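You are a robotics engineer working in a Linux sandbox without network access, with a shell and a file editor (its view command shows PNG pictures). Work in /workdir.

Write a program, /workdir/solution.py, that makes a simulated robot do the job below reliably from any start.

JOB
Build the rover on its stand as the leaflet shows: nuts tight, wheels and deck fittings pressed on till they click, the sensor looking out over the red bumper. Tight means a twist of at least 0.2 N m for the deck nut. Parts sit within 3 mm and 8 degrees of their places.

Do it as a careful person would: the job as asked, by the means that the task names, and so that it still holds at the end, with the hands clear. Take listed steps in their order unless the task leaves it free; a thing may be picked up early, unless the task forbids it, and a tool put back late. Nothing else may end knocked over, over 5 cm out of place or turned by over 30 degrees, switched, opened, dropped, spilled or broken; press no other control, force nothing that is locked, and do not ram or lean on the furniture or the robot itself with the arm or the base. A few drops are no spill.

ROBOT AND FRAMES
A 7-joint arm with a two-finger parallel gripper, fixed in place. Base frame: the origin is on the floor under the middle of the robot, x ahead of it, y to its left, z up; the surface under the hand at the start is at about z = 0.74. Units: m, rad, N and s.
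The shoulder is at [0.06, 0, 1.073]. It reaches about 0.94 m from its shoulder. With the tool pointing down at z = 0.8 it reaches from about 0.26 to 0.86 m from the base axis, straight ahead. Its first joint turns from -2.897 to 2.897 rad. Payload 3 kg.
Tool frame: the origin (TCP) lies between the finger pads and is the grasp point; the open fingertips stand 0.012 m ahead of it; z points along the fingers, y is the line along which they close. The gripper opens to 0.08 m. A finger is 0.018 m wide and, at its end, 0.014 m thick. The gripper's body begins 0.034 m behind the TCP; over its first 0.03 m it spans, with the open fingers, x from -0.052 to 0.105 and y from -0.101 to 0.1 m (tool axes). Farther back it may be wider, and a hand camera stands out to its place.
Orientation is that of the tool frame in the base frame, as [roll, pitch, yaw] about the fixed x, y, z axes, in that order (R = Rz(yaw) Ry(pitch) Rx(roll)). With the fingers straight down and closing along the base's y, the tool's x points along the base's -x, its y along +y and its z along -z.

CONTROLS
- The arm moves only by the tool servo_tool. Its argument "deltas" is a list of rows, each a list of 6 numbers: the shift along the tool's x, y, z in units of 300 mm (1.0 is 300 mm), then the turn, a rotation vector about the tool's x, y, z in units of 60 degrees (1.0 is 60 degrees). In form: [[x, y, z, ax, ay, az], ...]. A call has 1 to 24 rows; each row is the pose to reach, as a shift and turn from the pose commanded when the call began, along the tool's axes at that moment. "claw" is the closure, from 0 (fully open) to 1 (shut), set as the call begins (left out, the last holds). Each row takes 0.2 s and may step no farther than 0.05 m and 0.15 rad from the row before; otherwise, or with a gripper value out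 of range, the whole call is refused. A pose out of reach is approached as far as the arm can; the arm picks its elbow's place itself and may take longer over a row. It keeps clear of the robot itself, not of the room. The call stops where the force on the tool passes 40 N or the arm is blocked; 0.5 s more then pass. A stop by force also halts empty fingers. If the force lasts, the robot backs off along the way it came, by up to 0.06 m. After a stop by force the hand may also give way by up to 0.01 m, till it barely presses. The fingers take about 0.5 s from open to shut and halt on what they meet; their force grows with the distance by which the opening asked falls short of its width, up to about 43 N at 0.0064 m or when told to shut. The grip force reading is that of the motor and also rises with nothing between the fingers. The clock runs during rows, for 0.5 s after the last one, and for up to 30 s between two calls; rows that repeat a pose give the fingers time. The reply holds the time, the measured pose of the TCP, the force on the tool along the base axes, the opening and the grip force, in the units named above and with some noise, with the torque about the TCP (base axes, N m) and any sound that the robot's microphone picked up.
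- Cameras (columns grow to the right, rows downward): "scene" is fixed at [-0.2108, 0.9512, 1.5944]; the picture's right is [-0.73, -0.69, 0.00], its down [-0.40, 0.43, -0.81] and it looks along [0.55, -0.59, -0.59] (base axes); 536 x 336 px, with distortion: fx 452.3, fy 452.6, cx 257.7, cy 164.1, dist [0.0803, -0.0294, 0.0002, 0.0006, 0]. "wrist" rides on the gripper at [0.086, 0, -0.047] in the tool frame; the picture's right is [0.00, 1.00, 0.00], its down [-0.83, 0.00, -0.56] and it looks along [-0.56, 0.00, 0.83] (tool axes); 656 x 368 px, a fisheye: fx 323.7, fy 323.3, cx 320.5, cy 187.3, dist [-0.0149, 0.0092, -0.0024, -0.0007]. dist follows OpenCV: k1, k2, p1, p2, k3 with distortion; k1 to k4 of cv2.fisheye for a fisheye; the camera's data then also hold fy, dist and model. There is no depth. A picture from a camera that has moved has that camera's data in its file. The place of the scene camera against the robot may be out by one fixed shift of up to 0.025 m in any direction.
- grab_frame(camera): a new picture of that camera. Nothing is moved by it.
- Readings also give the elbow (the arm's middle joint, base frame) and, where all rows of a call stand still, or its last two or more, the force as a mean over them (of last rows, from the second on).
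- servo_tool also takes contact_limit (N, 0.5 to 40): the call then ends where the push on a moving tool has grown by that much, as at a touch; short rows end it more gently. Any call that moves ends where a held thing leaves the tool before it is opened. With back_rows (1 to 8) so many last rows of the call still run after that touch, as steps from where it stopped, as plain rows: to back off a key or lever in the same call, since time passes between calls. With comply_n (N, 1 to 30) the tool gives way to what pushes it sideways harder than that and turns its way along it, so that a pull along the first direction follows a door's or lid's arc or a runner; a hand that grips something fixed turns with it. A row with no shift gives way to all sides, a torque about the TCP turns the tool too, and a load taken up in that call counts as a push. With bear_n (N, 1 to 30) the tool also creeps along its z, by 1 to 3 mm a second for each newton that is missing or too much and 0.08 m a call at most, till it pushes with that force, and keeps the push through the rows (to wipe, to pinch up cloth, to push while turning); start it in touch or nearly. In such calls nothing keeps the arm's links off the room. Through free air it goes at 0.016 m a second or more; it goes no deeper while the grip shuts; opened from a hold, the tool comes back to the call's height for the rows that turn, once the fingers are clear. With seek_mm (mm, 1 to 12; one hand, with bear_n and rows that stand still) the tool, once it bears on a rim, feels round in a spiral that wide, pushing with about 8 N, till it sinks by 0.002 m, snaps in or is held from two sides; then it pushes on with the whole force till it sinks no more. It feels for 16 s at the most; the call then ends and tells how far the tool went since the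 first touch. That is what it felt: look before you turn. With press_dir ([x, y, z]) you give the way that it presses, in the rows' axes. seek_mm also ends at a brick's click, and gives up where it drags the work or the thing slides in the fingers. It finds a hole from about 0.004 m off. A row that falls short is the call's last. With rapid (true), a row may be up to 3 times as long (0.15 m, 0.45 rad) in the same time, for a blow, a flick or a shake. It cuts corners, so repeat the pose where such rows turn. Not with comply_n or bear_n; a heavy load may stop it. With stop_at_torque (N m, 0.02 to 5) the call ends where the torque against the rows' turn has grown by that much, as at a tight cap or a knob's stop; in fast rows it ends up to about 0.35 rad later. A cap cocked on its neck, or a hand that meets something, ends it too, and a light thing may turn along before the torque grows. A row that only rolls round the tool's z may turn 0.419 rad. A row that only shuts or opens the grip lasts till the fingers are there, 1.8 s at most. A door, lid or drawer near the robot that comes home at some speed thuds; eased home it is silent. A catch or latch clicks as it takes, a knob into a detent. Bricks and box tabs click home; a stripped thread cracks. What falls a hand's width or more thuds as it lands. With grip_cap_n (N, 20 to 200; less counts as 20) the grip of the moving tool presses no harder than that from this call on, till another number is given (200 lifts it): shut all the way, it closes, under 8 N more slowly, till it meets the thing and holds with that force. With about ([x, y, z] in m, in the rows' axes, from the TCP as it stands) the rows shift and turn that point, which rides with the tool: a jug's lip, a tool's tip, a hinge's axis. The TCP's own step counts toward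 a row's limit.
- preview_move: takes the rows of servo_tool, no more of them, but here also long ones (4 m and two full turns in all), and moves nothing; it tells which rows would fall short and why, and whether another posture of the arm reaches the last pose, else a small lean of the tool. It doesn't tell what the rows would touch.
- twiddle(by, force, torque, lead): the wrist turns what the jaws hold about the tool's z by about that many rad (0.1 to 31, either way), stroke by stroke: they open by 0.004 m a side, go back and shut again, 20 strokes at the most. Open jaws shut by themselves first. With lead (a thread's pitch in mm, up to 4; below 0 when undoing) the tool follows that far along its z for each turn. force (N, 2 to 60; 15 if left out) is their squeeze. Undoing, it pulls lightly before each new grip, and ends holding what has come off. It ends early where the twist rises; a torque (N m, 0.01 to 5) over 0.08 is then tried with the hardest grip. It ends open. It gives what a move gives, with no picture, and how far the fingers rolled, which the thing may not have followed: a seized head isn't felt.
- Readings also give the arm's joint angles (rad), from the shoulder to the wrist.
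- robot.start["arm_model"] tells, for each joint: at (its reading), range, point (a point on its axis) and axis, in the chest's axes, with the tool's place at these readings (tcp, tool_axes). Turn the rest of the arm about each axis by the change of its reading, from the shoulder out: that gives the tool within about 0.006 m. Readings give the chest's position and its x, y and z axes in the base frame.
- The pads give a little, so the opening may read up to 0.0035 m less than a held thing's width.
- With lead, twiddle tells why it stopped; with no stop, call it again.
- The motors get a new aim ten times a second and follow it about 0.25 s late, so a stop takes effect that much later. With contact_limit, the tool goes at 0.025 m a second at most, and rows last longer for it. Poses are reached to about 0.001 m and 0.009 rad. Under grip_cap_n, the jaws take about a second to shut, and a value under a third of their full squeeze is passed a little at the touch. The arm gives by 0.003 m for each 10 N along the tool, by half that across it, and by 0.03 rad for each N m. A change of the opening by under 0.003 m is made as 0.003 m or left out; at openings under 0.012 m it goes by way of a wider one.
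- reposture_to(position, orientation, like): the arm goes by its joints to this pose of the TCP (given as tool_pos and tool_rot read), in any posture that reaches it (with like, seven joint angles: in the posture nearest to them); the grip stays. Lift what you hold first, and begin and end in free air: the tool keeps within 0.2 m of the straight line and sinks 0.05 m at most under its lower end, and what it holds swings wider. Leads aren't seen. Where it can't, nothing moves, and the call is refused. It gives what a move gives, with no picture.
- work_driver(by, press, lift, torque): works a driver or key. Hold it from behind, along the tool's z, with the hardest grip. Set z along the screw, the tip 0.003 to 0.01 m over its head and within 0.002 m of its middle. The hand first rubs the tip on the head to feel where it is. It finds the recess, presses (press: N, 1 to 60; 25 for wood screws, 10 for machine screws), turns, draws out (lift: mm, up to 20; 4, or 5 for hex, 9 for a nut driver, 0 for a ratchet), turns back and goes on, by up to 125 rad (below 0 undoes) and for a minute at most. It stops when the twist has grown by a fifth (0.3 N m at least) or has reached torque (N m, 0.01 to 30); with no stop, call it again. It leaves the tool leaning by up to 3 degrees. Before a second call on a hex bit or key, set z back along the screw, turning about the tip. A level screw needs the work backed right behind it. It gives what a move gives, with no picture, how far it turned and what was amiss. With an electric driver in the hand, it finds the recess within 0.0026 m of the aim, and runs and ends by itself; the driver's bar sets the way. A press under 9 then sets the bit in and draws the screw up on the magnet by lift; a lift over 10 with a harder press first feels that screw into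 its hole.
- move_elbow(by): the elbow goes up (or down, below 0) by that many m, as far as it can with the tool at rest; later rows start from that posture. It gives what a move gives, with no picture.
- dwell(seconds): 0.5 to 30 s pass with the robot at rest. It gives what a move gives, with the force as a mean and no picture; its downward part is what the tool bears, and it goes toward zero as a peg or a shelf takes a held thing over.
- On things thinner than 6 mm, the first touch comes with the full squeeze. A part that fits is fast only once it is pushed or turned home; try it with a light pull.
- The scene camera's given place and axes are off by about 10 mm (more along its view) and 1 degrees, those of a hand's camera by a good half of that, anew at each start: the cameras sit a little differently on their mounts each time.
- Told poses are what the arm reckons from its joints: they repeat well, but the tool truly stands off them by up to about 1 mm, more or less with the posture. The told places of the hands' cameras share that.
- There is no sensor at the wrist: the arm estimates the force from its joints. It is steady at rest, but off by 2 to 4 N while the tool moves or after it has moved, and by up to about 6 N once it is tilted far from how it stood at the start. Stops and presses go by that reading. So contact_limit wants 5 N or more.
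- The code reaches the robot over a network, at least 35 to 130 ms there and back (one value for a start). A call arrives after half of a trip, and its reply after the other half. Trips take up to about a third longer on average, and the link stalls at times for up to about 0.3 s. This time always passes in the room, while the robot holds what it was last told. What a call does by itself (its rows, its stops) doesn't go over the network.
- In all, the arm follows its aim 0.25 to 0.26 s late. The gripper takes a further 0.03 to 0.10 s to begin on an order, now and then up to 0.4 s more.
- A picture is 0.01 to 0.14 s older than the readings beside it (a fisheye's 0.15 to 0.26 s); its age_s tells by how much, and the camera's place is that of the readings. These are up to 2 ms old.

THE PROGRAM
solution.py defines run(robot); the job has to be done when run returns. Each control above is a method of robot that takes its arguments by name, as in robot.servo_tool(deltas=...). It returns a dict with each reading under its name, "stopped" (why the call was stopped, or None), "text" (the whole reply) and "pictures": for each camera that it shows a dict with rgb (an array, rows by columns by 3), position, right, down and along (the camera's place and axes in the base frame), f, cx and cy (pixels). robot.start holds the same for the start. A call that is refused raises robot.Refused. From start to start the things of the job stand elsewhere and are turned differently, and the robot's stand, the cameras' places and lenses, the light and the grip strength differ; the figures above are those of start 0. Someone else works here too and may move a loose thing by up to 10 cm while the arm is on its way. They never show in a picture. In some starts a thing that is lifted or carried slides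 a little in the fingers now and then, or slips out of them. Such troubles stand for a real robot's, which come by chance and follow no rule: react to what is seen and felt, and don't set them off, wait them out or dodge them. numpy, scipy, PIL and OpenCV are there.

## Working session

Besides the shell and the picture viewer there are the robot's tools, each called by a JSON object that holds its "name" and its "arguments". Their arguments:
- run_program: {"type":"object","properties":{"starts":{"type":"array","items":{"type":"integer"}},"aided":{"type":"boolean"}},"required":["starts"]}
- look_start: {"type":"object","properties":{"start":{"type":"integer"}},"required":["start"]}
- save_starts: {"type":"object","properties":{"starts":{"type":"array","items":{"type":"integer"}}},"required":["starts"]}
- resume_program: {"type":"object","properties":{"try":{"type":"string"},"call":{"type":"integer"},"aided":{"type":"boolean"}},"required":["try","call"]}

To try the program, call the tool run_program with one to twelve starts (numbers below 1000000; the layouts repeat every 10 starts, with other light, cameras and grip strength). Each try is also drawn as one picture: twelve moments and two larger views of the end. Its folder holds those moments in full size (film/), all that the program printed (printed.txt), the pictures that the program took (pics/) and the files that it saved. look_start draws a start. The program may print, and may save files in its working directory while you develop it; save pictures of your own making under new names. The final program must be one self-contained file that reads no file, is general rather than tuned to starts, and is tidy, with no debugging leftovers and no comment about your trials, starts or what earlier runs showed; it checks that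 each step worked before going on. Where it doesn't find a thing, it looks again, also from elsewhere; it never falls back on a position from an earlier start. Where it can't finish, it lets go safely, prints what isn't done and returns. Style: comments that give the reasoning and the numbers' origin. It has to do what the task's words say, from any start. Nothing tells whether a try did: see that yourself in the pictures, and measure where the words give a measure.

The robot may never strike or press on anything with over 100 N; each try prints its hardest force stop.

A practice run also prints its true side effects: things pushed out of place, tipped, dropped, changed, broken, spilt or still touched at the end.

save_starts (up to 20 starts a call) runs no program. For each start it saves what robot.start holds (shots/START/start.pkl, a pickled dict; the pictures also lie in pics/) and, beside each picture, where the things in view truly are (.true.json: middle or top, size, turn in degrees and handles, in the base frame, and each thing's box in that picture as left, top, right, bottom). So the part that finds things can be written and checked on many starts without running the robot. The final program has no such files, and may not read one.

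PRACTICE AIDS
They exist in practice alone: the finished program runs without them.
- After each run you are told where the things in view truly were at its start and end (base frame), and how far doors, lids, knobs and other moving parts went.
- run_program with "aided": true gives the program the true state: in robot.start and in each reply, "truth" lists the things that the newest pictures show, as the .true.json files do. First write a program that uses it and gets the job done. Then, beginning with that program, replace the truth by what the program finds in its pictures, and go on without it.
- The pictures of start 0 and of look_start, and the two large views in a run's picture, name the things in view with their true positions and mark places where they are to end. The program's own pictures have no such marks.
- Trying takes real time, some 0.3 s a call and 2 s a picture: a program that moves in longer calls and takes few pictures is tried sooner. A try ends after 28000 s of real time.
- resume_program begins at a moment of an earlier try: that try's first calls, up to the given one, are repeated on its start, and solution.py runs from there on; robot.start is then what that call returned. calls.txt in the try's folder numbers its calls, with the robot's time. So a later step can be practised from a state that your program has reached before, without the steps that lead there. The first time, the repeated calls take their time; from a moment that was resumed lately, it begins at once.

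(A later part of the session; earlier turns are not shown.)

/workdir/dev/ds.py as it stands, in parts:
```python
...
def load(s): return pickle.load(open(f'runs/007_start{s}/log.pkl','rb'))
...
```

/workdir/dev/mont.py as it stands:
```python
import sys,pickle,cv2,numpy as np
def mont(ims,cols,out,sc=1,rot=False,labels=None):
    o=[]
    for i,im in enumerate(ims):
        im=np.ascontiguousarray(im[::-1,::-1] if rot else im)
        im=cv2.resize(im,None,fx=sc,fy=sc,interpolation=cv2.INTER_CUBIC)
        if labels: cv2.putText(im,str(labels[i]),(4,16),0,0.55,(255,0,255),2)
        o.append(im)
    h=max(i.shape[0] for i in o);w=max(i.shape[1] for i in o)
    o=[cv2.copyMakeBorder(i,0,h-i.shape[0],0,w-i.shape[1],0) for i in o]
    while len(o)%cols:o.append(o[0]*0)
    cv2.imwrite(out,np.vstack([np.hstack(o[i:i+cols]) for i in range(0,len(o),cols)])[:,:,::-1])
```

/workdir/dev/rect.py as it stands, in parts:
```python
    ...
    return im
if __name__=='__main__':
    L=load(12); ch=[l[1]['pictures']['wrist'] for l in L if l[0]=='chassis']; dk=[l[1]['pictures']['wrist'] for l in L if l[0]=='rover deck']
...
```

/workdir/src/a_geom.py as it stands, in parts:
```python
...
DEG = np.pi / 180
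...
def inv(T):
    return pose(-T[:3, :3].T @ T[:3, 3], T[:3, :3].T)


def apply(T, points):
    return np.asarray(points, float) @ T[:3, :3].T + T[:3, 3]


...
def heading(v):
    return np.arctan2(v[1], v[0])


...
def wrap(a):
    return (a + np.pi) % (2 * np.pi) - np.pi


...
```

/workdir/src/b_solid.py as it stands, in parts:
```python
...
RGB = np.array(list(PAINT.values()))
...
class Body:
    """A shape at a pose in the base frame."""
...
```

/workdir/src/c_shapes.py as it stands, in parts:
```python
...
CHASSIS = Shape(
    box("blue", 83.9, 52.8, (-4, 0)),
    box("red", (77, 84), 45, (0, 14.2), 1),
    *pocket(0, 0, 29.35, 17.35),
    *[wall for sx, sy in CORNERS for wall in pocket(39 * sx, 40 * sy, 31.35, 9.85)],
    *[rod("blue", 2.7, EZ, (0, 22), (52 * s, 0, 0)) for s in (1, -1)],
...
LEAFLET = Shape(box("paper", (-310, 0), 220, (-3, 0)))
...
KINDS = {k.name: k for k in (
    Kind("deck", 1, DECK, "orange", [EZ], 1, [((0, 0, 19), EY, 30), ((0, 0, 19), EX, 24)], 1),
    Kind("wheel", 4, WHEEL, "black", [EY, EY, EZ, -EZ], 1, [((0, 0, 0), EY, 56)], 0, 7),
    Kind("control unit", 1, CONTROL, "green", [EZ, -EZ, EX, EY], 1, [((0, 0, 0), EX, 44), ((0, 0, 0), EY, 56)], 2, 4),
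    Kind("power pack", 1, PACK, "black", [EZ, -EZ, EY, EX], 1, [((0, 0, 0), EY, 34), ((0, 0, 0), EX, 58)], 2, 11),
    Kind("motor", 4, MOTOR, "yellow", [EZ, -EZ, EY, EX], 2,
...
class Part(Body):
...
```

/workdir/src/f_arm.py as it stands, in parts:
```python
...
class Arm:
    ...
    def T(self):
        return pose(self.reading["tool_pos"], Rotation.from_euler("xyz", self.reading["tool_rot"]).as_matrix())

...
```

```bash
cd /workdir; cat src/h_scene.py src/i_job.py
```

```text
# ---------------------------------------------------------------------------
# What lies where
# ---------------------------------------------------------------------------
HIGH, CLOSE = 0.38, 0.21  # viewing distances: from above the leaflet, and for exact poses


class Scene:
    def __init__(self, arm):
        self.arm = arm
        self.chassis = self.leaflet = self.table = None
        self.fixed, self.parts = [], []

    def bodies(self, *but):
        return [b for b in self.fixed + self.parts if b is not self.arm.load and b not in but]

    def room(self, *but):
        return Room(self.bodies(*but), self.leaflet)

    def loose(self, kind=None):
        return [p for p in self.parts if not p.fitted and kind in (None, p.kind)]

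    def at(self, x, y):
        """The point on the table at this place in the chassis' axes."""
        return np.r_[apply(self.chassis.T, [x, y, 0])[:2], TABLE_Z]

    def look(self, target, distance, facing=None, tilt=15):
        """A picture of the target, as nearly from this distance, heading and tilt as the arm can; None if it can't."""
        facing = heading(target) if facing is None else facing
        room, views = self.room(), []
        for more, turned, steeper in itertools.product((0, 0.05, 0.1), (0, 25, -25, 50, -50, 90, -90), (0, 15, 30)):
            ahead = level(facing + turned * DEG)
            along = np.sin((tilt + steeper) * DEG) * ahead - np.cos((tilt + steeper) * DEG) * EZ
            camera = frame(along, np.cross(ahead, along), target - (distance + more) * along)
            views.append((500 * more + abs(turned) + 1.2 * steeper, camera @ inv(CAMERA)))
        views = [T for _, T in sorted(views, key=lambda v: v[0]) if room.height(T) > room.floor + 0.012]
        views = [T for T, ok in zip(views, self.arm.reaches(views, room)) if ok] if views else []
        for T in itertools.islice((T for T in views if room.clearance(T, OPEN) > 0.9 * FAR), 4):
            try:
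                self.arm.travel(T, room, exact=False)
                return self.arm.picture()
            except Trouble as trouble:
                note("look:", trouble)  #D
                continue
        return None

    def find_chassis(self):
        """Look at the blue patches of the first pictures, then all over the table.  Returns the picture that shows it."""
        first = self.arm.reading["pictures"]
        pictures = Picture(first["scene"]), Picture(first["wrist"], hand=fingers(self.arm.T, self.arm.opening))
        patches = [b for p in pictures for b in blobs(p, p.labels, ROVER.key, ROVER.rests[0][2, 3])]
        spots = [spot for spot, area in sorted(patches, key=lambda b: -b[1])
                 if area > 0.002 and 0.3 < np.hypot(*spot[:2]) < 0.9]
        for spot in spots[:3] + [0.6 * level(a * DEG) for a in (0, 30, -30, 60, -60)]:
            picture = self.look(np.r_[spot[:2], TABLE_Z], HIGH)
            found = search(ROVER, 1, [picture], [], lambda p: True) if picture else []
            note("chassis", spot, [p.score for p in found])  #D
            if found and found[0].score > 0.2:
                self.chassis = found[0]
                self.fixed = [self.chassis, Body(STAND, self.chassis.T)]
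                return picture
        raise Trouble("the chassis is nowhere to be seen")

    def survey(self):
        """Find the chassis, the leaflet and the parts, and true up the camera's mount on the way."""
        pictures = [self.find_chassis()]
        back = heading(-self.chassis.T[:, 0])
        pictures += [self.look(self.at(-0.03, y), HIGH) for y in (-0.16, -0.36, 0.16, 0.36)]
        pictures = [p for p in pictures if p]
        self.leaflet = find_leaflet(pictures, self.chassis)
        if not self.leaflet:
            pictures += filter(None, [self.look(self.at(-0.2, y), HIGH + 0.05, back) for y in (0.15, -0.15)])
            self.leaflet = find_leaflet(pictures, self.chassis)
        if not self.leaflet:
            raise Trouble("the leaflet, which the arm has to keep off, is nowhere to be seen")
        middle = self.chassis.middle
        close = [p for p in (self.look(middle, CLOSE, back + a * DEG, tilt) for a, tilt in
                             ((100, 20), (55, 35), (0, 15), (-55, 35), (-100, 20))) if p]
        for views in (close, close + pictures):
            self.arm.mount, share = calibrate([self.chassis], views, self.fixed[1:], self.arm.mount)
            self.fixed[1].T = self.chassis.T
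            for picture in pictures:
                picture.T = picture.told @ self.arm.mount
        note("mount", self.arm.mount[:3, 3] / MM, rotvec(self.arm.mount) / MM, share, self.chassis.T[:3, 3])  #D
        if share < 0.4:
            raise Trouble("the chassis does not look as the leaflet shows it")
        self.gather(pictures + close)
        self.sweep()
        for wheel in self.loose(KINDS["wheel"]):
            self.fixed.append(Body(CRADLE, pose(np.r_[wheel.T[:2, 3], TABLE_Z]) @ rot_z(heading(wheel.T[:, 2]) + np.pi / 2)))
        outline = np.vstack([apply(b.T, b.shape.points)[:, :2] for b in self.bodies()])
        self.table = cv2.convexHull(outline.astype(np.float32))

    def sweep(self):
        """While parts are missing, look the whole work place over from one side and then from the other."""
        for turned in (45, -45):
            if self.missing():
                spots = [self.at(x, y) for y in (-0.4, -0.2, 0, 0.2, 0.4) for x in (0.13, -0.13)]
                views = [self.look(spot, 0.27, heading(spot) + turned * DEG, 20) for spot in spots]
                self.gather([p for p in views if p], fallen=True)

    def missing(self):
        return {kind: n for kind in KINDS.values() if (n := kind.count - sum(p.kind is kind for p in self.parts)) > 0}

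    def on_table(self, spot):
        x, y, _ = apply(inv(self.chassis.T), spot)
        return abs(x) < 0.4 and abs(y) < 0.7 and apply(inv(self.leaflet.T), spot)[2] > -0.01

    def gather(self, pictures, fallen=False):
        """Add the missing parts that these pictures show.  A doubtful one gets a close look first."""
        doubtful = []
        for kind, wanted in self.missing().items():
            found = search(kind, wanted, pictures, self.bodies() + [self.leaflet], self.on_table, fallen)
            note("gather", kind.name, [round(p.score, 2) for p in found])  #D
            self.parts += [p for p in found[:wanted] if p.score > SURE]
            doubtful += [p for p in found[:wanted + 2] if p.score <= SURE]
        for guess in sorted(doubtful, key=lambda p: -p.score):
            if guess.kind in self.missing() and not any(overlap(guess, p) for p in near(guess, self.parts, 0)):
                picture = self.look(guess.middle, CLOSE - 0.03)
                found = search(guess.kind, 1, [picture], self.bodies() + [self.leaflet],
                               lambda spot: np.linalg.norm(spot - guess.middle) < 0.03, fallen) if picture else []
                note("close", guess.kind.name, guess.middle, guess.score, [round(p.score, 2) for p in found])  #D
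                self.parts += [p for p in found[:1] if p.score > FAIR]

    def confirm(self, part, picture):
        """Fit a loose part anew to a close picture.  Returns whether it is still there."""
        others = self.bodies(part)
        rivals = [Part(part.kind, part.T @ flip) for flip in part.kind.flips]
        best = max(rivals, key=lambda p: judge(p, [picture], others, reaches=(9, 6, 4, 3, 2, 2)))
        note("confirm", part.kind.name, [round(float(p.score), 2) for p in rivals], mm(inv(part.T) @ best.T), truly(best))  #D
        if best.score > FAIR:
            part.T = best.T
        return best.score > FAIR

    def refit_rover(self, picture):
        """The chassis has about a millimetre of play in its stand.  Follow it, with all that is on it."""
        fitted = [p for p in self.parts if p.fitted]
        decks = [p for p in fitted if p.kind.name == "deck"]
        body = decks[0] if decks else self.chassis
        seen = Body(body.shape, body.T)
        others = self.bodies(body) + ([self.arm.load] if self.arm.load else [])
        share, weight = fit(seen, [picture], others, np.array([1.5 * MM, 1.5 * MM, 0.01 * MM, 1e-5, 1e-5, 1.5 * DEG]))
        note("rover", share, weight, mm(inv(body.T) @ seen.T), truly(seen))  #D
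        if share > 0.5 and weight > 30:
            change = seen.T @ inv(body.T)
            for part in [self.chassis] + fitted:
                part.T = change @ part.T


# ---------------------------------------------------------------------------
# The job
# ---------------------------------------------------------------------------
# Between the pads a part can only slide across them and swing about the closing axis.
IN_HAND = np.array([3 * MM, 0.3 * MM, 3 * MM, 0.3 * DEG, 6 * DEG, 0.3 * DEG])
TOUCH = 7  # N: just above the noise of the force reading


class Job:
    def __init__(self, robot):
        self.arm = Arm(robot)
        self.scene = Scene(self.arm)
        self.steps = seats()

    def planner(self, part, targets):
        scene = self.scene
        bodies = scene.bodies(part)
        spots = free_spots(part, bodies + [scene.leaflet], scene.chassis.T, scene.table)
        return Planner(self.arm, part.kind, bodies, scene.leaflet, scene.chassis.T, targets, spots)

    def take(self, part, grasp):
        arm, scene = self.arm, self.scene
        arm.travel(part.T @ grasp.hold @ shift(z=-HOVER), scene.room(), grasp.opening, exact=False)
        before = part.T
        if not scene.confirm(part, arm.picture()):
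            raise Trouble(f"the {part.kind.name} is not where it was")
        distance, angle = gap(before, part.T)
        if distance > 4 * MM or angle > 8 * DEG:
            raise Trouble(f"the {part.kind.name} lies otherwise than it seemed")
        tool = part.T @ grasp.hold
        if not arm.rows([tool @ shift(z=-back) for back in np.linspace(HOVER - 0.005, 0, 13)], contact_limit=TOUCH):
            raise Trouble(f"the fingers met something on their way round the {part.kind.name}")
        error = inv(tool) @ arm.T
        arm.grip(0)
        note("gripped", part.kind.name, arm.opening, grasp.width, mm(error), arm.force)  #D
        if not -4 * MM < arm.opening - grasp.width < 2 * MM:
            raise Trouble(f"the {part.kind.name} is not squarely in the fingers")
        arm.load, arm.hold = part, grasp.hold @ shift(error[0, 3], 0, error[2, 3]) @ rot_y(rotvec(error)[1])
        start = arm.T
        arm.rows([moved(start, grasp.exit[0])] + [moved(start, grasp.exit[0] + (grasp.exit[1] - grasp.exit[0]) * k / 4)
                                                   for k in range(1, 5)])

    def in_hand(self, picture):
        arm = self.arm
        part = Part(arm.load.kind, arm.T @ inv(arm.hold))
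        score = judge(part, [picture], self.scene.bodies(), IN_HAND, arm.T, (14, 9, 6, 4, 3, 3))
        note("in hand", score, mm(inv(arm.T) @ part.T @ arm.hold), truly(part), arm.opening)  #D
        return part

    def install(self, seat, goal):
        """Bring the part in the hand to its seat; goal is its pose there in the chassis' frame."""
        arm, scene = self.arm, self.scene
        part, chassis = arm.load, scene.chassis
        way = chassis.T[:3, :3] @ seat.way

        def tool(short):
            return moved(chassis.T @ goal @ arm.hold, -way * short)

        def short():
            return (tool(0)[:3, 3] - arm.T[:3, 3]) @ way

        arm.travel(tool(seat.entry + 0.025), scene.room(), exact=False)
        checkpoint(self, f"hover {part.kind.name}")  #D
        picture = arm.picture()
        self.in_hand(picture)
        scene.refit_rover(picture)
        arm.line(tool(seat.entry + 0.005))
        arm.line(tool(-0.006), 0.003, contact_limit=10)
        note("touch", short() / MM, mm(inv(tool(short())) @ arm.T))  #D
        snapped = "heard" in arm.reading["text"]
        direction = [float(v) for v in way @ arm.T[:3, :3]]
        if seat.clicks and not snapped and short() < seat.entry - 2 * MM:
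            for force in (18, 30):
                arm.line(tool(-0.014), 0.002, contact_limit=force)
                note("press", force, short() / MM, mm(inv(tool(short())) @ arm.T))  #D
                snapped = "heard" in arm.reading["text"]
                if snapped:
                    break
        if not snapped and short() > (9 * MM if part.kind.name == "nut" else 2 * MM):
            arm.rows([arm.T] * 2, bear_n=25 if seat.clicks else 12, seek_mm=3, press_dir=direction)
            note("seek", short() / MM, mm(inv(tool(short())) @ arm.T))  #D
        if -arm.force @ way > 6:
            arm.line(moved(arm.T, way * (arm.force @ way) * 0.35 * MM))
            note("unloaded", short() / MM, arm.force)  #D
        if part.kind.name == "nut":
            self.screw((chassis.T @ goal)[:3, 3])
        checkpoint(self, 'in')  #D
        arm.load = None
        arm.grip(min(arm.opening + RELEASE + 2 * MM, OPEN))
        part.T, part.fitted, seat.part = chassis.T @ goal, True, part
        arm.line(arm.T @ shift(z=-HOVER))
        seen = Part(part.kind, part.T)
        score = judge(seen, [arm.picture()], scene.bodies(part), np.r_[[3 * MM] * 3, [4 * DEG] * 3])
        note("seated", score, mm(inv(part.T) @ seen.T), truly(part))  #D
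        if part.kind.name == "nut":
            scene.refit_rover(scene.look(chassis.middle, CLOSE, heading(-chassis.T[:, 0])))

    def screw(self, axis):
        arm = self.arm
        width = arm.opening
        arm.load = None
        arm.grip(width + 9 * MM)
        arm.line(frame(-EZ, arm.T[:3, 0], np.r_[axis[:2], arm.T[2, 3]]))
        for _ in range(4):
            reply = arm.call("twiddle", by=31, force=20, torque=0.45, lead=1)
            note("twiddle", arm.T[:3, 3], reply["joint angles"])  #D
            if "torque asked" in reply["text"]:
                break
        arm.rows([arm.T @ rot_z(-0.14 * k) for k in range(1, 6)])
        arm.rows([arm.T @ rot_z(0.1 * k) for k in range(1, 3)])
        arm.grip(0)
        for d in [0.012] * 6 + [0.03] * 4 + [0.1] * 3:
            r = arm.call("servo_tool", deltas=[[0, 0, 0, 0, 0, d / (60 * DEG)]] * 3)
            note("curve", d, r["joint angles"][6], r["wrist_torque"], r["force"], r["grip_width"])  #D

    def put(self, T):
        arm, scene = self.arm, self.scene
        part = arm.load
        arm.travel(moved(T @ arm.hold, 0.03 * EZ), scene.room())
        self.in_hand(arm.picture())
        arm.line(moved(T @ arm.hold, 0.008 * EZ))
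        arm.line(moved(T @ arm.hold, -0.003 * EZ), 0.003, contact_limit=TOUCH)
        note("put", mm(inv(T) @ part.T))  #D
        arm.line(moved(arm.T, 0.001 * EZ))
        arm.load, part.T = None, T
        arm.grip(arm.opening + 2 * RELEASE + 2 * MM)
        arm.line(arm.T @ shift(z=-HOVER))

    def advance(self, step):
        """Fit one part of this step, or bring one nearer to being fitted."""
        targets = [seat for seat in step if not seat.part]
        planners = [(part, self.planner(part, targets)) for part in self.scene.loose(step[0].kind)]
        for part, planner in planners:
            if plan := planner.direct(part.T):
                grasp, seat, tool = plan
                goal = inv(self.scene.chassis.T) @ tool @ inv(grasp.hold)
                self.take(part, grasp)
                return self.install(seat, goal)
        for part, planner in planners:
            if plan := planner.staged(part.T):
                self.take(part, plan[0])
                return self.put(plan[1])
        raise Trouble(f"there is no way to take a {step[0].kind.name}")

    def run(self, upto=9):
        if not self.scene.chassis:  #D
            self.scene.survey()
            checkpoint(self, "survey")  #D
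        for step in self.steps[:upto]:
            while not all(seat.part for seat in step):
                self.advance(step)
                checkpoint(self, step[0].kind.name)  #D
```

```bash
cd /workdir; cat src/z_dev.py dev/build.py dev/lib.py dev/show.py dev/t12.py dev/s.py
```

```text
# ---- development hooks -----------------------------------------------------
import pickle, base64, zlib, traceback
np.set_printoptions(suppress=True, linewidth=200, precision=4)
SHAPES = dict(CHASSIS=CHASSIS, STAND=STAND, CRADLE=CRADLE, LEAFLET=LEAFLET)
DEV = dict(calls=0, log=[], clock=0, pics=0)


LOG = open("log.txt", "a") if "mont" not in dir() and "glob" not in dir() else None


def note(*a):
    print(f"[{DEV['calls']} t{DEV['clock']:.0f} c{time.process_time():.0f}]",
          *[round(float(x), 4) if isinstance(x, (float, np.floating)) else x for x in a], file=LOG, flush=True)


def mm(T):
    return f"{np.round(T[:3, 3] / MM, 2)} {np.round(rotvec(T) / DEG, 2)}"


class Spy:
    def __init__(self, robot):
        self._r, self.start, self.Refused = robot, dict(robot.start), robot.Refused

    def __getattr__(self, name):
        def call(**k):
            DEV["calls"] += 1
            r = getattr(self._r, name)(**k)
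            DEV["clock"] = r.get("clock", DEV["clock"])
            if name == "grab_frame":
                DEV["pics"] += 1
                DEV["truth"] = r.get("truth")
                arm = DEV["job"].arm
                pickle.dump(dict(data=r["pictures"], truth=r.get("truth"), state=freeze(DEV["job"])),
                            open(f"p{DEV['calls']:04d}.pkl", "wb"))
            else:
                extra = [l for l in r["text"].split("\n") if l.split(":")[0] not in (
                    "clock", "tool_pos", "tool_rot", "force", "wrist_torque", "grip_width", "grasp_force", "joint angles",
                    "elbow", "chest position", "chest axes", "joints allow a turn about the tool's z of", "mean force")]
                o = " ".join(f"{a}={np.round(b, 3) if a != 'deltas' else len(b)}" for a, b in k.items())
                extra = [e.replace("the force on the tool changed by as much as was asked; the commanded pose now lies on the row's line, as far along as the tool got", "TOUCH") for e in extra]
                if extra or set(k) - {"deltas", "claw", "contact_limit"}:
                    note("   ", name, o, "F", r["force"], "M", r["wrist_torque"], "w", r["grip_width"], extra)
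            return r
        return call


def freeze(job):
    sc, arm = job.scene, job.arm
    names = {id(v): k for k, v in SHAPES.items()}
    plain = lambda o: {k: v for k, v in vars(o).items() if k not in ("shape", "kind")}
    return dict(calls=DEV["calls"], mount=arm.mount, model=DEV["model"], table=sc.table,
                reading={k: v for k, v in arm.reading.items() if k not in ("pictures", "truth")},
                leaflet=sc.leaflet and sc.leaflet.T, fixed=[(names[id(b.shape)], b.T) for b in sc.fixed],
                parts=[(p.kind.name, plain(p)) for p in sc.parts],
                load=sc.parts.index(arm.load) if arm.load else None, hold=arm.hold,
                seats=[[sc.parts.index(z.part) if z.part in sc.parts else None for z in step] for step in job.steps])


def thaw(job, S):
    sc, arm = job.scene, job.arm
    DEV["calls"], arm.mount, sc.table = S["calls"], S["mount"], S["table"]
    sc.leaflet = None if S["leaflet"] is None else Body(LEAFLET, S["leaflet"])
    if S["fixed"]:
        sc.chassis = Part(ROVER, S["fixed"][0][1])
        sc.fixed = [sc.chassis] + [Body(SHAPES[n], T) for n, T in S["fixed"][1:]]
    for n, v in S["parts"]:
        p = Part(KINDS[n], v["T"])
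        vars(p).update(v)
        sc.parts.append(p)
    arm.load, arm.hold = None if S["load"] is None else sc.parts[S["load"]], S["hold"]
    for step, row in zip(job.steps, S["seats"]):
        for z, i in zip(step, row):
            z.part = None if i is None else sc.parts[i]


def checkpoint(job, what=""):
    job.arm.rows([job.arm.T])
    pickle.dump(freeze(job), open(f"s{DEV['calls']:04d}.pkl", "wb"))
    note("== CHECKPOINT", DEV["calls"], what)


def truly(body):
    t = [t for t in DEV.get("truth") or [] if "centre" in t]
    if not t:
        return ""
    b = min(t, key=lambda t: np.linalg.norm(t["centre"] - body.middle))
    return f"truth {b['name']} off {np.round((body.middle - b['centre']) / MM, 1)} yaw {b.get('yaw')} tilt {b.get('tilt')}"


STATE = None  #STATE
SCRIPT = None  #SCRIPT


def run(robot):
    spy = Spy(robot)
    S = STATE and pickle.loads(zlib.decompress(base64.b64decode(STATE)))
    if S:
        spy.start = {**S["reading"], **{k: v for k, v in robot.start.items()}, **S["model"]}
    DEV["model"] = {k: spy.start[k] for k in ("arm_model", "chest position", "chest axes")}
    job = DEV["job"] = Job(spy)
    if S:
        thaw(job, S)
    try:
        if SCRIPT:
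            exec(SCRIPT, {**globals(), "job": job, "arm": job.arm, "scene": job.scene})
        else:
            job.run()
    except Exception:
        print(traceback.format_exc()[-600:])
        note(traceback.format_exc())
    note("end; pictures", DEV["pics"])
"""build.py [final] | [state.pkl] [script.py]"""
import sys,glob,re,base64,zlib
a=sys.argv[1:]
final='final' in a
src=''.join(open(f).read() for f in sorted(glob.glob('/workdir/src/[a-%s]_*.py'%('y' if final else 'z'))))
if final:
    src=''.join(l for l in src.splitlines(True) if not l.rstrip().endswith('#D'))
else:
    for x in a:
        if x.endswith('.pkl'): src=src.replace('STATE = None  #STATE','STATE = %r'%base64.b64encode(zlib.compress(open(x,'rb').read())).decode())
        if x.endswith('.py'): src=src.replace('SCRIPT = None  #SCRIPT','SCRIPT = %r'%open(x).read())
compile(src,'solution.py','exec')
open('/workdir/solution.py','w').write(src)
print(len(src.splitlines()),'lines')
import sys,glob,pickle,json; sys.path.insert(0,'dev')
for f in sorted(glob.glob('src/[a-z]_*.py')): exec(compile(open(f).read(),f,'exec'))
from mont import mont
from ds import *
np.set_printoptions(suppress=True,linewidth=170,precision=3)
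def overlay(p,bodies,others=(),sc=4,pad=15,gain=120,found=True):
    E=[Edges(p,b,[o for o in list(bodies)+list(others) if o is not b]) for b in bodies]; E=[e for e in E if len(e.points)]
    U=p.project(np.vstack([apply(b.T,b.shape.points) for b in bodies]))
    lo=np.clip(U.min(0)-pad,0,p.size-20).astype(int);hi=np.clip(U.max(0)+pad,lo+20,p.size).astype(int)
    im=np.clip(p.rgb[lo[1]:hi[1],lo[0]:hi[0]]*gain,0,255).astype(np.uint8)
    im=cv2.resize(im,None,fx=sc,fy=sc,interpolation=cv2.INTER_CUBIC)
    for e in E:
        e.search(2); r=e.misfit()
        for u,w,s,m in zip(e.pixels(),e.weight,e.strength,r):
            c=(0,255,0) if s>0.3 and abs(m)<0.7 else (255,0,255)
            cv2.circle(im,tuple((((u-lo+0.5)*sc-0.5)*4).astype(int)),5 if w>0.3 else 2,c,-1,cv2.LINE_AA,2)
    return im
class Dummy:
    class Refused(Exception): pass
def offline(path):
    S=pickle.load(open(path,'rb')); P=S if 'state' in S else None
    if P: S=P['state']
    r=Dummy(); r.start={**S['reading'],**S['model']}
    job=Job(r); thaw(job,S); DEV['job']=job; DEV['model']=S['model']
    if P:
        DEV['truth']=P['truth']
        job.pic=Picture(P['data']['wrist'],job.arm.mount,fingers(job.arm.T,job.arm.opening))
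    return job
LOG=sys.stdout
exec(open('dev/lib.py').read())
ims=[]
for f in sys.argv[2:]:
    job=offline(f'runs/{sys.argv[1]}/p{int(f):04d}.pkl');p=job.pic
    im=np.clip(p.rgb*125,0,255).astype(np.uint8)
    im=np.ascontiguousarray(im);cv2.putText(im,f,(5,20),0,0.7,(255,255,0),2);ims.append(im)
mont(ims,3,'v/a.png',0.8)
exec(open('dev/lib.py').read())
W=pickle.load(open('dev/worlds.pkl','rb'))
class R: pass
HALF=Shape(box("wood",50,20,(0,5)),*[box("wood",(17*s,23*s),20,(5,10)) for s in(1,-1)])
for s in [int(a) for a in sys.argv[1:]]:
    r=R();r.start=pickle.load(open(f'shots/{s}/start.pkl','rb'));arm=Arm(r)
    C,lf,ps=W[s];lf=Body(LEAFLET,lf);parts=[Part(KINDS[n],T) for n,T in ps]
    fixed=[Body(CHASSIS,C),Body(STAND,C)]+[Body(HALF,pose([*p.T[:2,3],TABLE_Z])@rot_z(heading(p.T[:,2])+np.pi/2)) for p in parts if p.kind.name=='wheel']
    table=cv2.convexHull(np.vstack([apply(b.T,b.shape.points)[:,:2] for b in parts+fixed]).astype(np.float32))
    steps=seats();t0=time.time();print('start',s)
    def planner(p,targets,ghost=[]):
        o=fixed+[q for q in parts if q is not p]+ghost
        return Planner(arm,p.kind,o,lf,C,targets,free_spots(p,o+[lf],C,table))
    def d(T,g):return f'lean {lean(T@g.hold)/DEG:.0f} op+{(g.opening-g.width)*1000:.0f} w{g.width*1000:.0f}'
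    for step in steps:
        while any(not z.part for z in step):
            targets=[z for z in step if not z.part];loose=[p for p in parts if p.kind is step[0].kind and not p.fitted]
            t=time.time()
            for p in loose:
                r=planner(p,targets).direct(p.T)
                if r:
                    g,seat,T=r;T=T@inv(g.hold)
                    if lean(p.T@g.hold)>0.1 or g.opening-g.width<0.012 or time.time()-t>3:print('  ',p.kind.name,d(p.T,g),round(time.time()-t,1))
                    p.T=T;p.fitted=True;seat.part=p;break
            else:
                for p in loose:
                    r=planner(p,targets).staged(p.T)
                    if r:
                        g,T=r;print('  ',p.kind.name,'STAGE',apply(inv(C),p.middle)[:2],d(p.T,g),'->',apply(inv(C),T[:3,3])[:2],f'lean {lean(T@g.hold)/DEG:.0f}',round(time.time()-t,1));p.T=T;break
                else:
                    print('  FAIL',step[0].kind.name,[apply(inv(C),p.middle)[:2] for p in loose],round(time.time()-t,1))
                    for p,z in zip(loose,targets):p.T=C@z.T;p.fitted=True;z.part=p
    print('  total',round(time.time()-t0))
job.run(9)
```

View /workdir/start0/pics/000_scene.png

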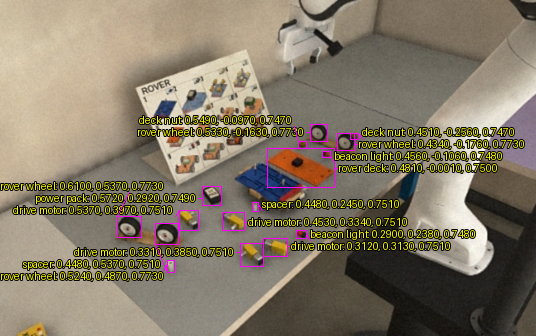

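```bash
cd /workdir; ls runs; cat dev/ds.py dev/t13.py; ls dev; python3 - <<'E'
import json
d=json.load(open('shots/0/pics/000_scene.true.json')) if True else None
print(json.dumps(d)[:5000])
E
ls shots/0 shots/0/pics; du -sh runs; df -h /workdir
```

```text
002_start1
003_start0
005_start0
006_start0
007_start0
007_start1
007_start12
007_start23
007_start29
007_start38
007_start4
007_start5
007_start6
007_start7
008_start5
009_start0
009_start1
009_start2
009_start3
009_start4
010_start0
011_start0
012_start0
013_start0
014_start0
import pickle,json,numpy as np
STARTS=[0,1,12,23,4,5,6,7,38,29]
def load(s): return pickle.load(open(f'runs/007_start{s}/log.pkl','rb'))
TRUTH={int(k):v for k,v in json.load(open('dev/truth.json')).items()}
exec(open('dev/lib.py').read())
job=offline('runs/012_start0/p0460.pkl');arm,sc=job.arm,job.scene
print(mm(inv(arm.T)@from_polar(polar(arm.T))))
part=arm.load;arm.load=None
g,seat,tool=job.planner(part,[z for z in job.steps[5] if not z.part]).direct(part.T)
arm.load=part
arm.reading['tool_pos']=list(np.array(arm.reading['tool_pos'])+[0,0,0.068])
goal=moved(tool,-sc.chassis.T[:3,:3]@seat.way*(seat.entry+0.025));room=sc.room()
print(mm(goal),lean(goal)/DEG,room.clearance(goal,0.055),arm.kinematics.solve([goal]))
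def rows(P,**k): print(len(P),np.array([T[:3,3] for T in P]).T, [round(gap(a,b)[1],2) for a,b in zip([arm.T]+P,P)]);sys.exit()
arm.rows=rows;t=time.time()
arm.travel(goal,room)
ba.py
base.py
build.py
cal.pkl
ds.py
e1.py
e2.py
e3.py
e4.py
e5.py
he0.pkl
kin.py
layouts.json
lib.py
mont.py
parts.pkl
pfit.py
rect.py
s.py
show.py
t1.py
t10.py
t11.py
t12.py
t13.py
t2.py
t3.py
t4.py
t5.py
t6.py
t7.py
t8.py
t9.py
truth.json
truth.py
worlds.pkl
{"time_s": 0.0, "things": [{"name": "power pack", "centre": [0.572, 0.292, 0.749], "size": [0.034, 0.058, 0.019], "yaw": -106.0, "tilt": 0, "foot_top_z": [0.74, 0.759], "box": [202, 186, 221, 205]}, {"name": "drive motor", "centre": [0.453, 0.334, 0.751], "size": [0.062, 0.022, 0.035], "yaw": 4.0, "tilt": 90, "foot_top_z": [0.74, 0.762], "box": [222, 212, 244, 230]}, {"name": "drive motor", "centre": [0.331, 0.385, 0.751], "size": [0.062, 0.022, 0.035], "yaw": 172.0, "tilt": 90, "foot_top_z": [0.74, 0.762], "box": [240, 243, 263, 266]}, {"name": "drive motor", "centre": [0.312, 0.313, 0.751], "size": [0.062, 0.022, 0.035], "yaw": 19.0, "tilt": 90, "foot_top_z": [0.74, 0.762], "box": [263, 238, 287, 256]}, {"name": "drive motor", "centre": [0.537, 0.397, 0.751], "size": [0.062, 0.022, 0.035], "yaw": 173.0, "tilt": 90, "foot_top_z": [0.74, 0.762], "box": [179, 210, 198, 230]}, {"name": "rover deck", "centre": [0.481, -0.001, 0.75], "size": [0.1, 0.192, 0.02], "yaw": -89.0, "tilt": 0, "foot_top_z": [0.74, 0.76], "box": [267, 148, 334, 187]}, {"name": "spacer", "centre": [0.448, 0.245, 0.751], "size": [0.015, 0.014, 0.022], "yaw": -12.0, "tilt": 0, "foot_top_z": [0.74, 0.762], "box": [252, 202, 258, 211]}, {"name": "spacer", "centre": [0.448, 0.537, 0.751], "size": [0.015, 0.014, 0.022], "yaw": -49.0, "tilt": 0, "foot_top_z": [0.74, 0.762], "box":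 [167, 260, 174, 272]}, {"name": "rover wheel", "centre": [0.524, 0.487, 0.773], "size": [0.056, 0.056, 0.02], "yaw": 30.0, "tilt": 90, "foot_top_z": [0.739, 0.806], "box": [155, 223, 178, 244]}, {"name": "rover wheel", "centre": [0.434, -0.176, 0.773], "size": [0.056, 0.056, 0.02], "yaw": 8.0, "tilt": 90, "foot_top_z": [0.739, 0.806], "box": [337, 133, 354, 150]}, {"name": "rover wheel", "centre": [0.61, 0.537, 0.773], "size": [0.056, 0.056, 0.02], "yaw": 30.0, "tilt": 90, "foot_top_z": [0.739, 0.806], "box": [117, 216, 141, 237]}, {"name": "rover wheel", "centre": [0.533, -0.163, 0.773], "size": [0.056, 0.056, 0.02], "yaw": 8.0, "tilt": 90, "foot_top_z": [0.739, 0.806], "box": [310, 124, 327, 141]}, {"name": "deck nut", "centre": [0.549, -0.097, 0.747], "size": [0.026, 0.026, 0.014], "yaw": -8.0, "tilt": 0, "foot_top_z": [0.74, 0.754], "box": [298, 141, 306, 148]}, {"name": "beacon light", "centre": [0.29, 0.238, 0.748], "size": [0.016, 0.016, 0.024], "yaw": 14.0, "tilt": 90, "foot_top_z": [0.74, 0.756], "box": [296, 230, 306, 238]}, {"name": "deck nut", "centre": [0.451, -0.256, 0.747], "size": [0.026, 0.026, 0.014], "yaw": -37.0, "tilt": 0, "foot_top_z": [0.74, 0.754], "box": [350, 133, 358, 139]}, {"name": "beacon light", "centre": [0.456, -0.106, 0.748], "size": [0.016, 0.016, 0.024], "yaw": -161.0, "tilt": 90, "foot_top_z": [0.74, 0.756], "box": [322, 151, 330, 157]}]}
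shots/0:
pics
start.pkl

shots/0/pics:
000_scene.json
000_scene.png
000_scene.true.json
000_wrist.json
000_wrist.png
000_wrist.true.json
798M	runs
Filesystem      Size  Used Avail Use% Mounted on
/dev/vda        252G  2.3G   79G   3% /
```

```bash
cd /workdir; export OMP_NUM_THREADS=1; cat > dev/top.py <<'E'
exec(open('dev/lib.py').read())
def top(bodies,extra=(),sc=480):
    im=np.full((int(0.95*sc),int(1.4*sc),3),200,np.uint8)
    f=lambda P:np.c_[(0.7-P[:,1])*sc,(0.95-P[:,0])*sc].astype(np.int32)
    for r in (0.3,0.86): cv2.circle(im,tuple(f(np.zeros((1,3)))[0]),int(r*sc),(150,150,150),1)
    S=[(apply(b.T@s.T,s.points),s.colour) for b in bodies for s in b.shape.solids]
    for P,c in sorted(S,key=lambda s:s[0][:,2].max()):
        cv2.fillConvexPoly(im,cv2.convexHull(f(P)),tuple(int(v) for v in np.clip(RGB[c]*170,0,255)))
    return im
if __name__=='__main__':
    W=pickle.load(open('dev/worlds.pkl','rb'));ims=[]
    for s in W:
        C,lf,ps=W[s]
        im=top([Body(CHASSIS,C),Body(LEAFLET,lf)]+[Part(KINDS[n],T) for n,T in ps],sc=400);cv2.putText(im,str(s),(5,20),0,0.7,(0,0,0),2);ims.append(im)
        print(s,C[:3,3],heading(C[:,0])/DEG,apply(inv(C),lf[:3,3]),wrap(heading(lf[:,0])-heading(C[:,0]))/DEG)
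    mont(ims,3,'v/a.png',1)
E
python3 dev/top.py
```

```text
0 [0.455 0.181 0.794] -179.99226910269945 [-0.22   0.061 -0.054] -3.9999999999999547
1 [0.619 0.096 0.794] -135.00384345462533 [-0.208  0.113 -0.054] 2.0000000000000027
12 [0.336 0.448 0.794] -135.04458869412687 [-0.216  0.039 -0.054] 13.999999999999995
23 [0.406 0.52  0.794] -135.0421520190893 [-0.248 -0.005 -0.054] 0.0
4 [0.406 0.449 0.795] -134.9883833031215 [-0.218 -0.116 -0.054] -8.00000000000001
5 [0.335 0.519 0.795] -135.02894187491486 [-0.216  0.025 -0.054] 0.0
6 [0.407 0.449 0.794] -134.9884665674938 [-0.207 -0.092 -0.054] 6.000000000000008
7 [0.477 0.519 0.795] -135.03683495743394 [-0.213 -0.091 -0.054] 8.00000000000001
38 [0.407 0.52  0.795] -134.98160027630672 [-0.234  0.03  -0.054] -6.000000000000008
29 [0.478 0.449 0.795] -135.05091238983823 [-0.244  0.009 -0.054] -2.0000000000000027
```

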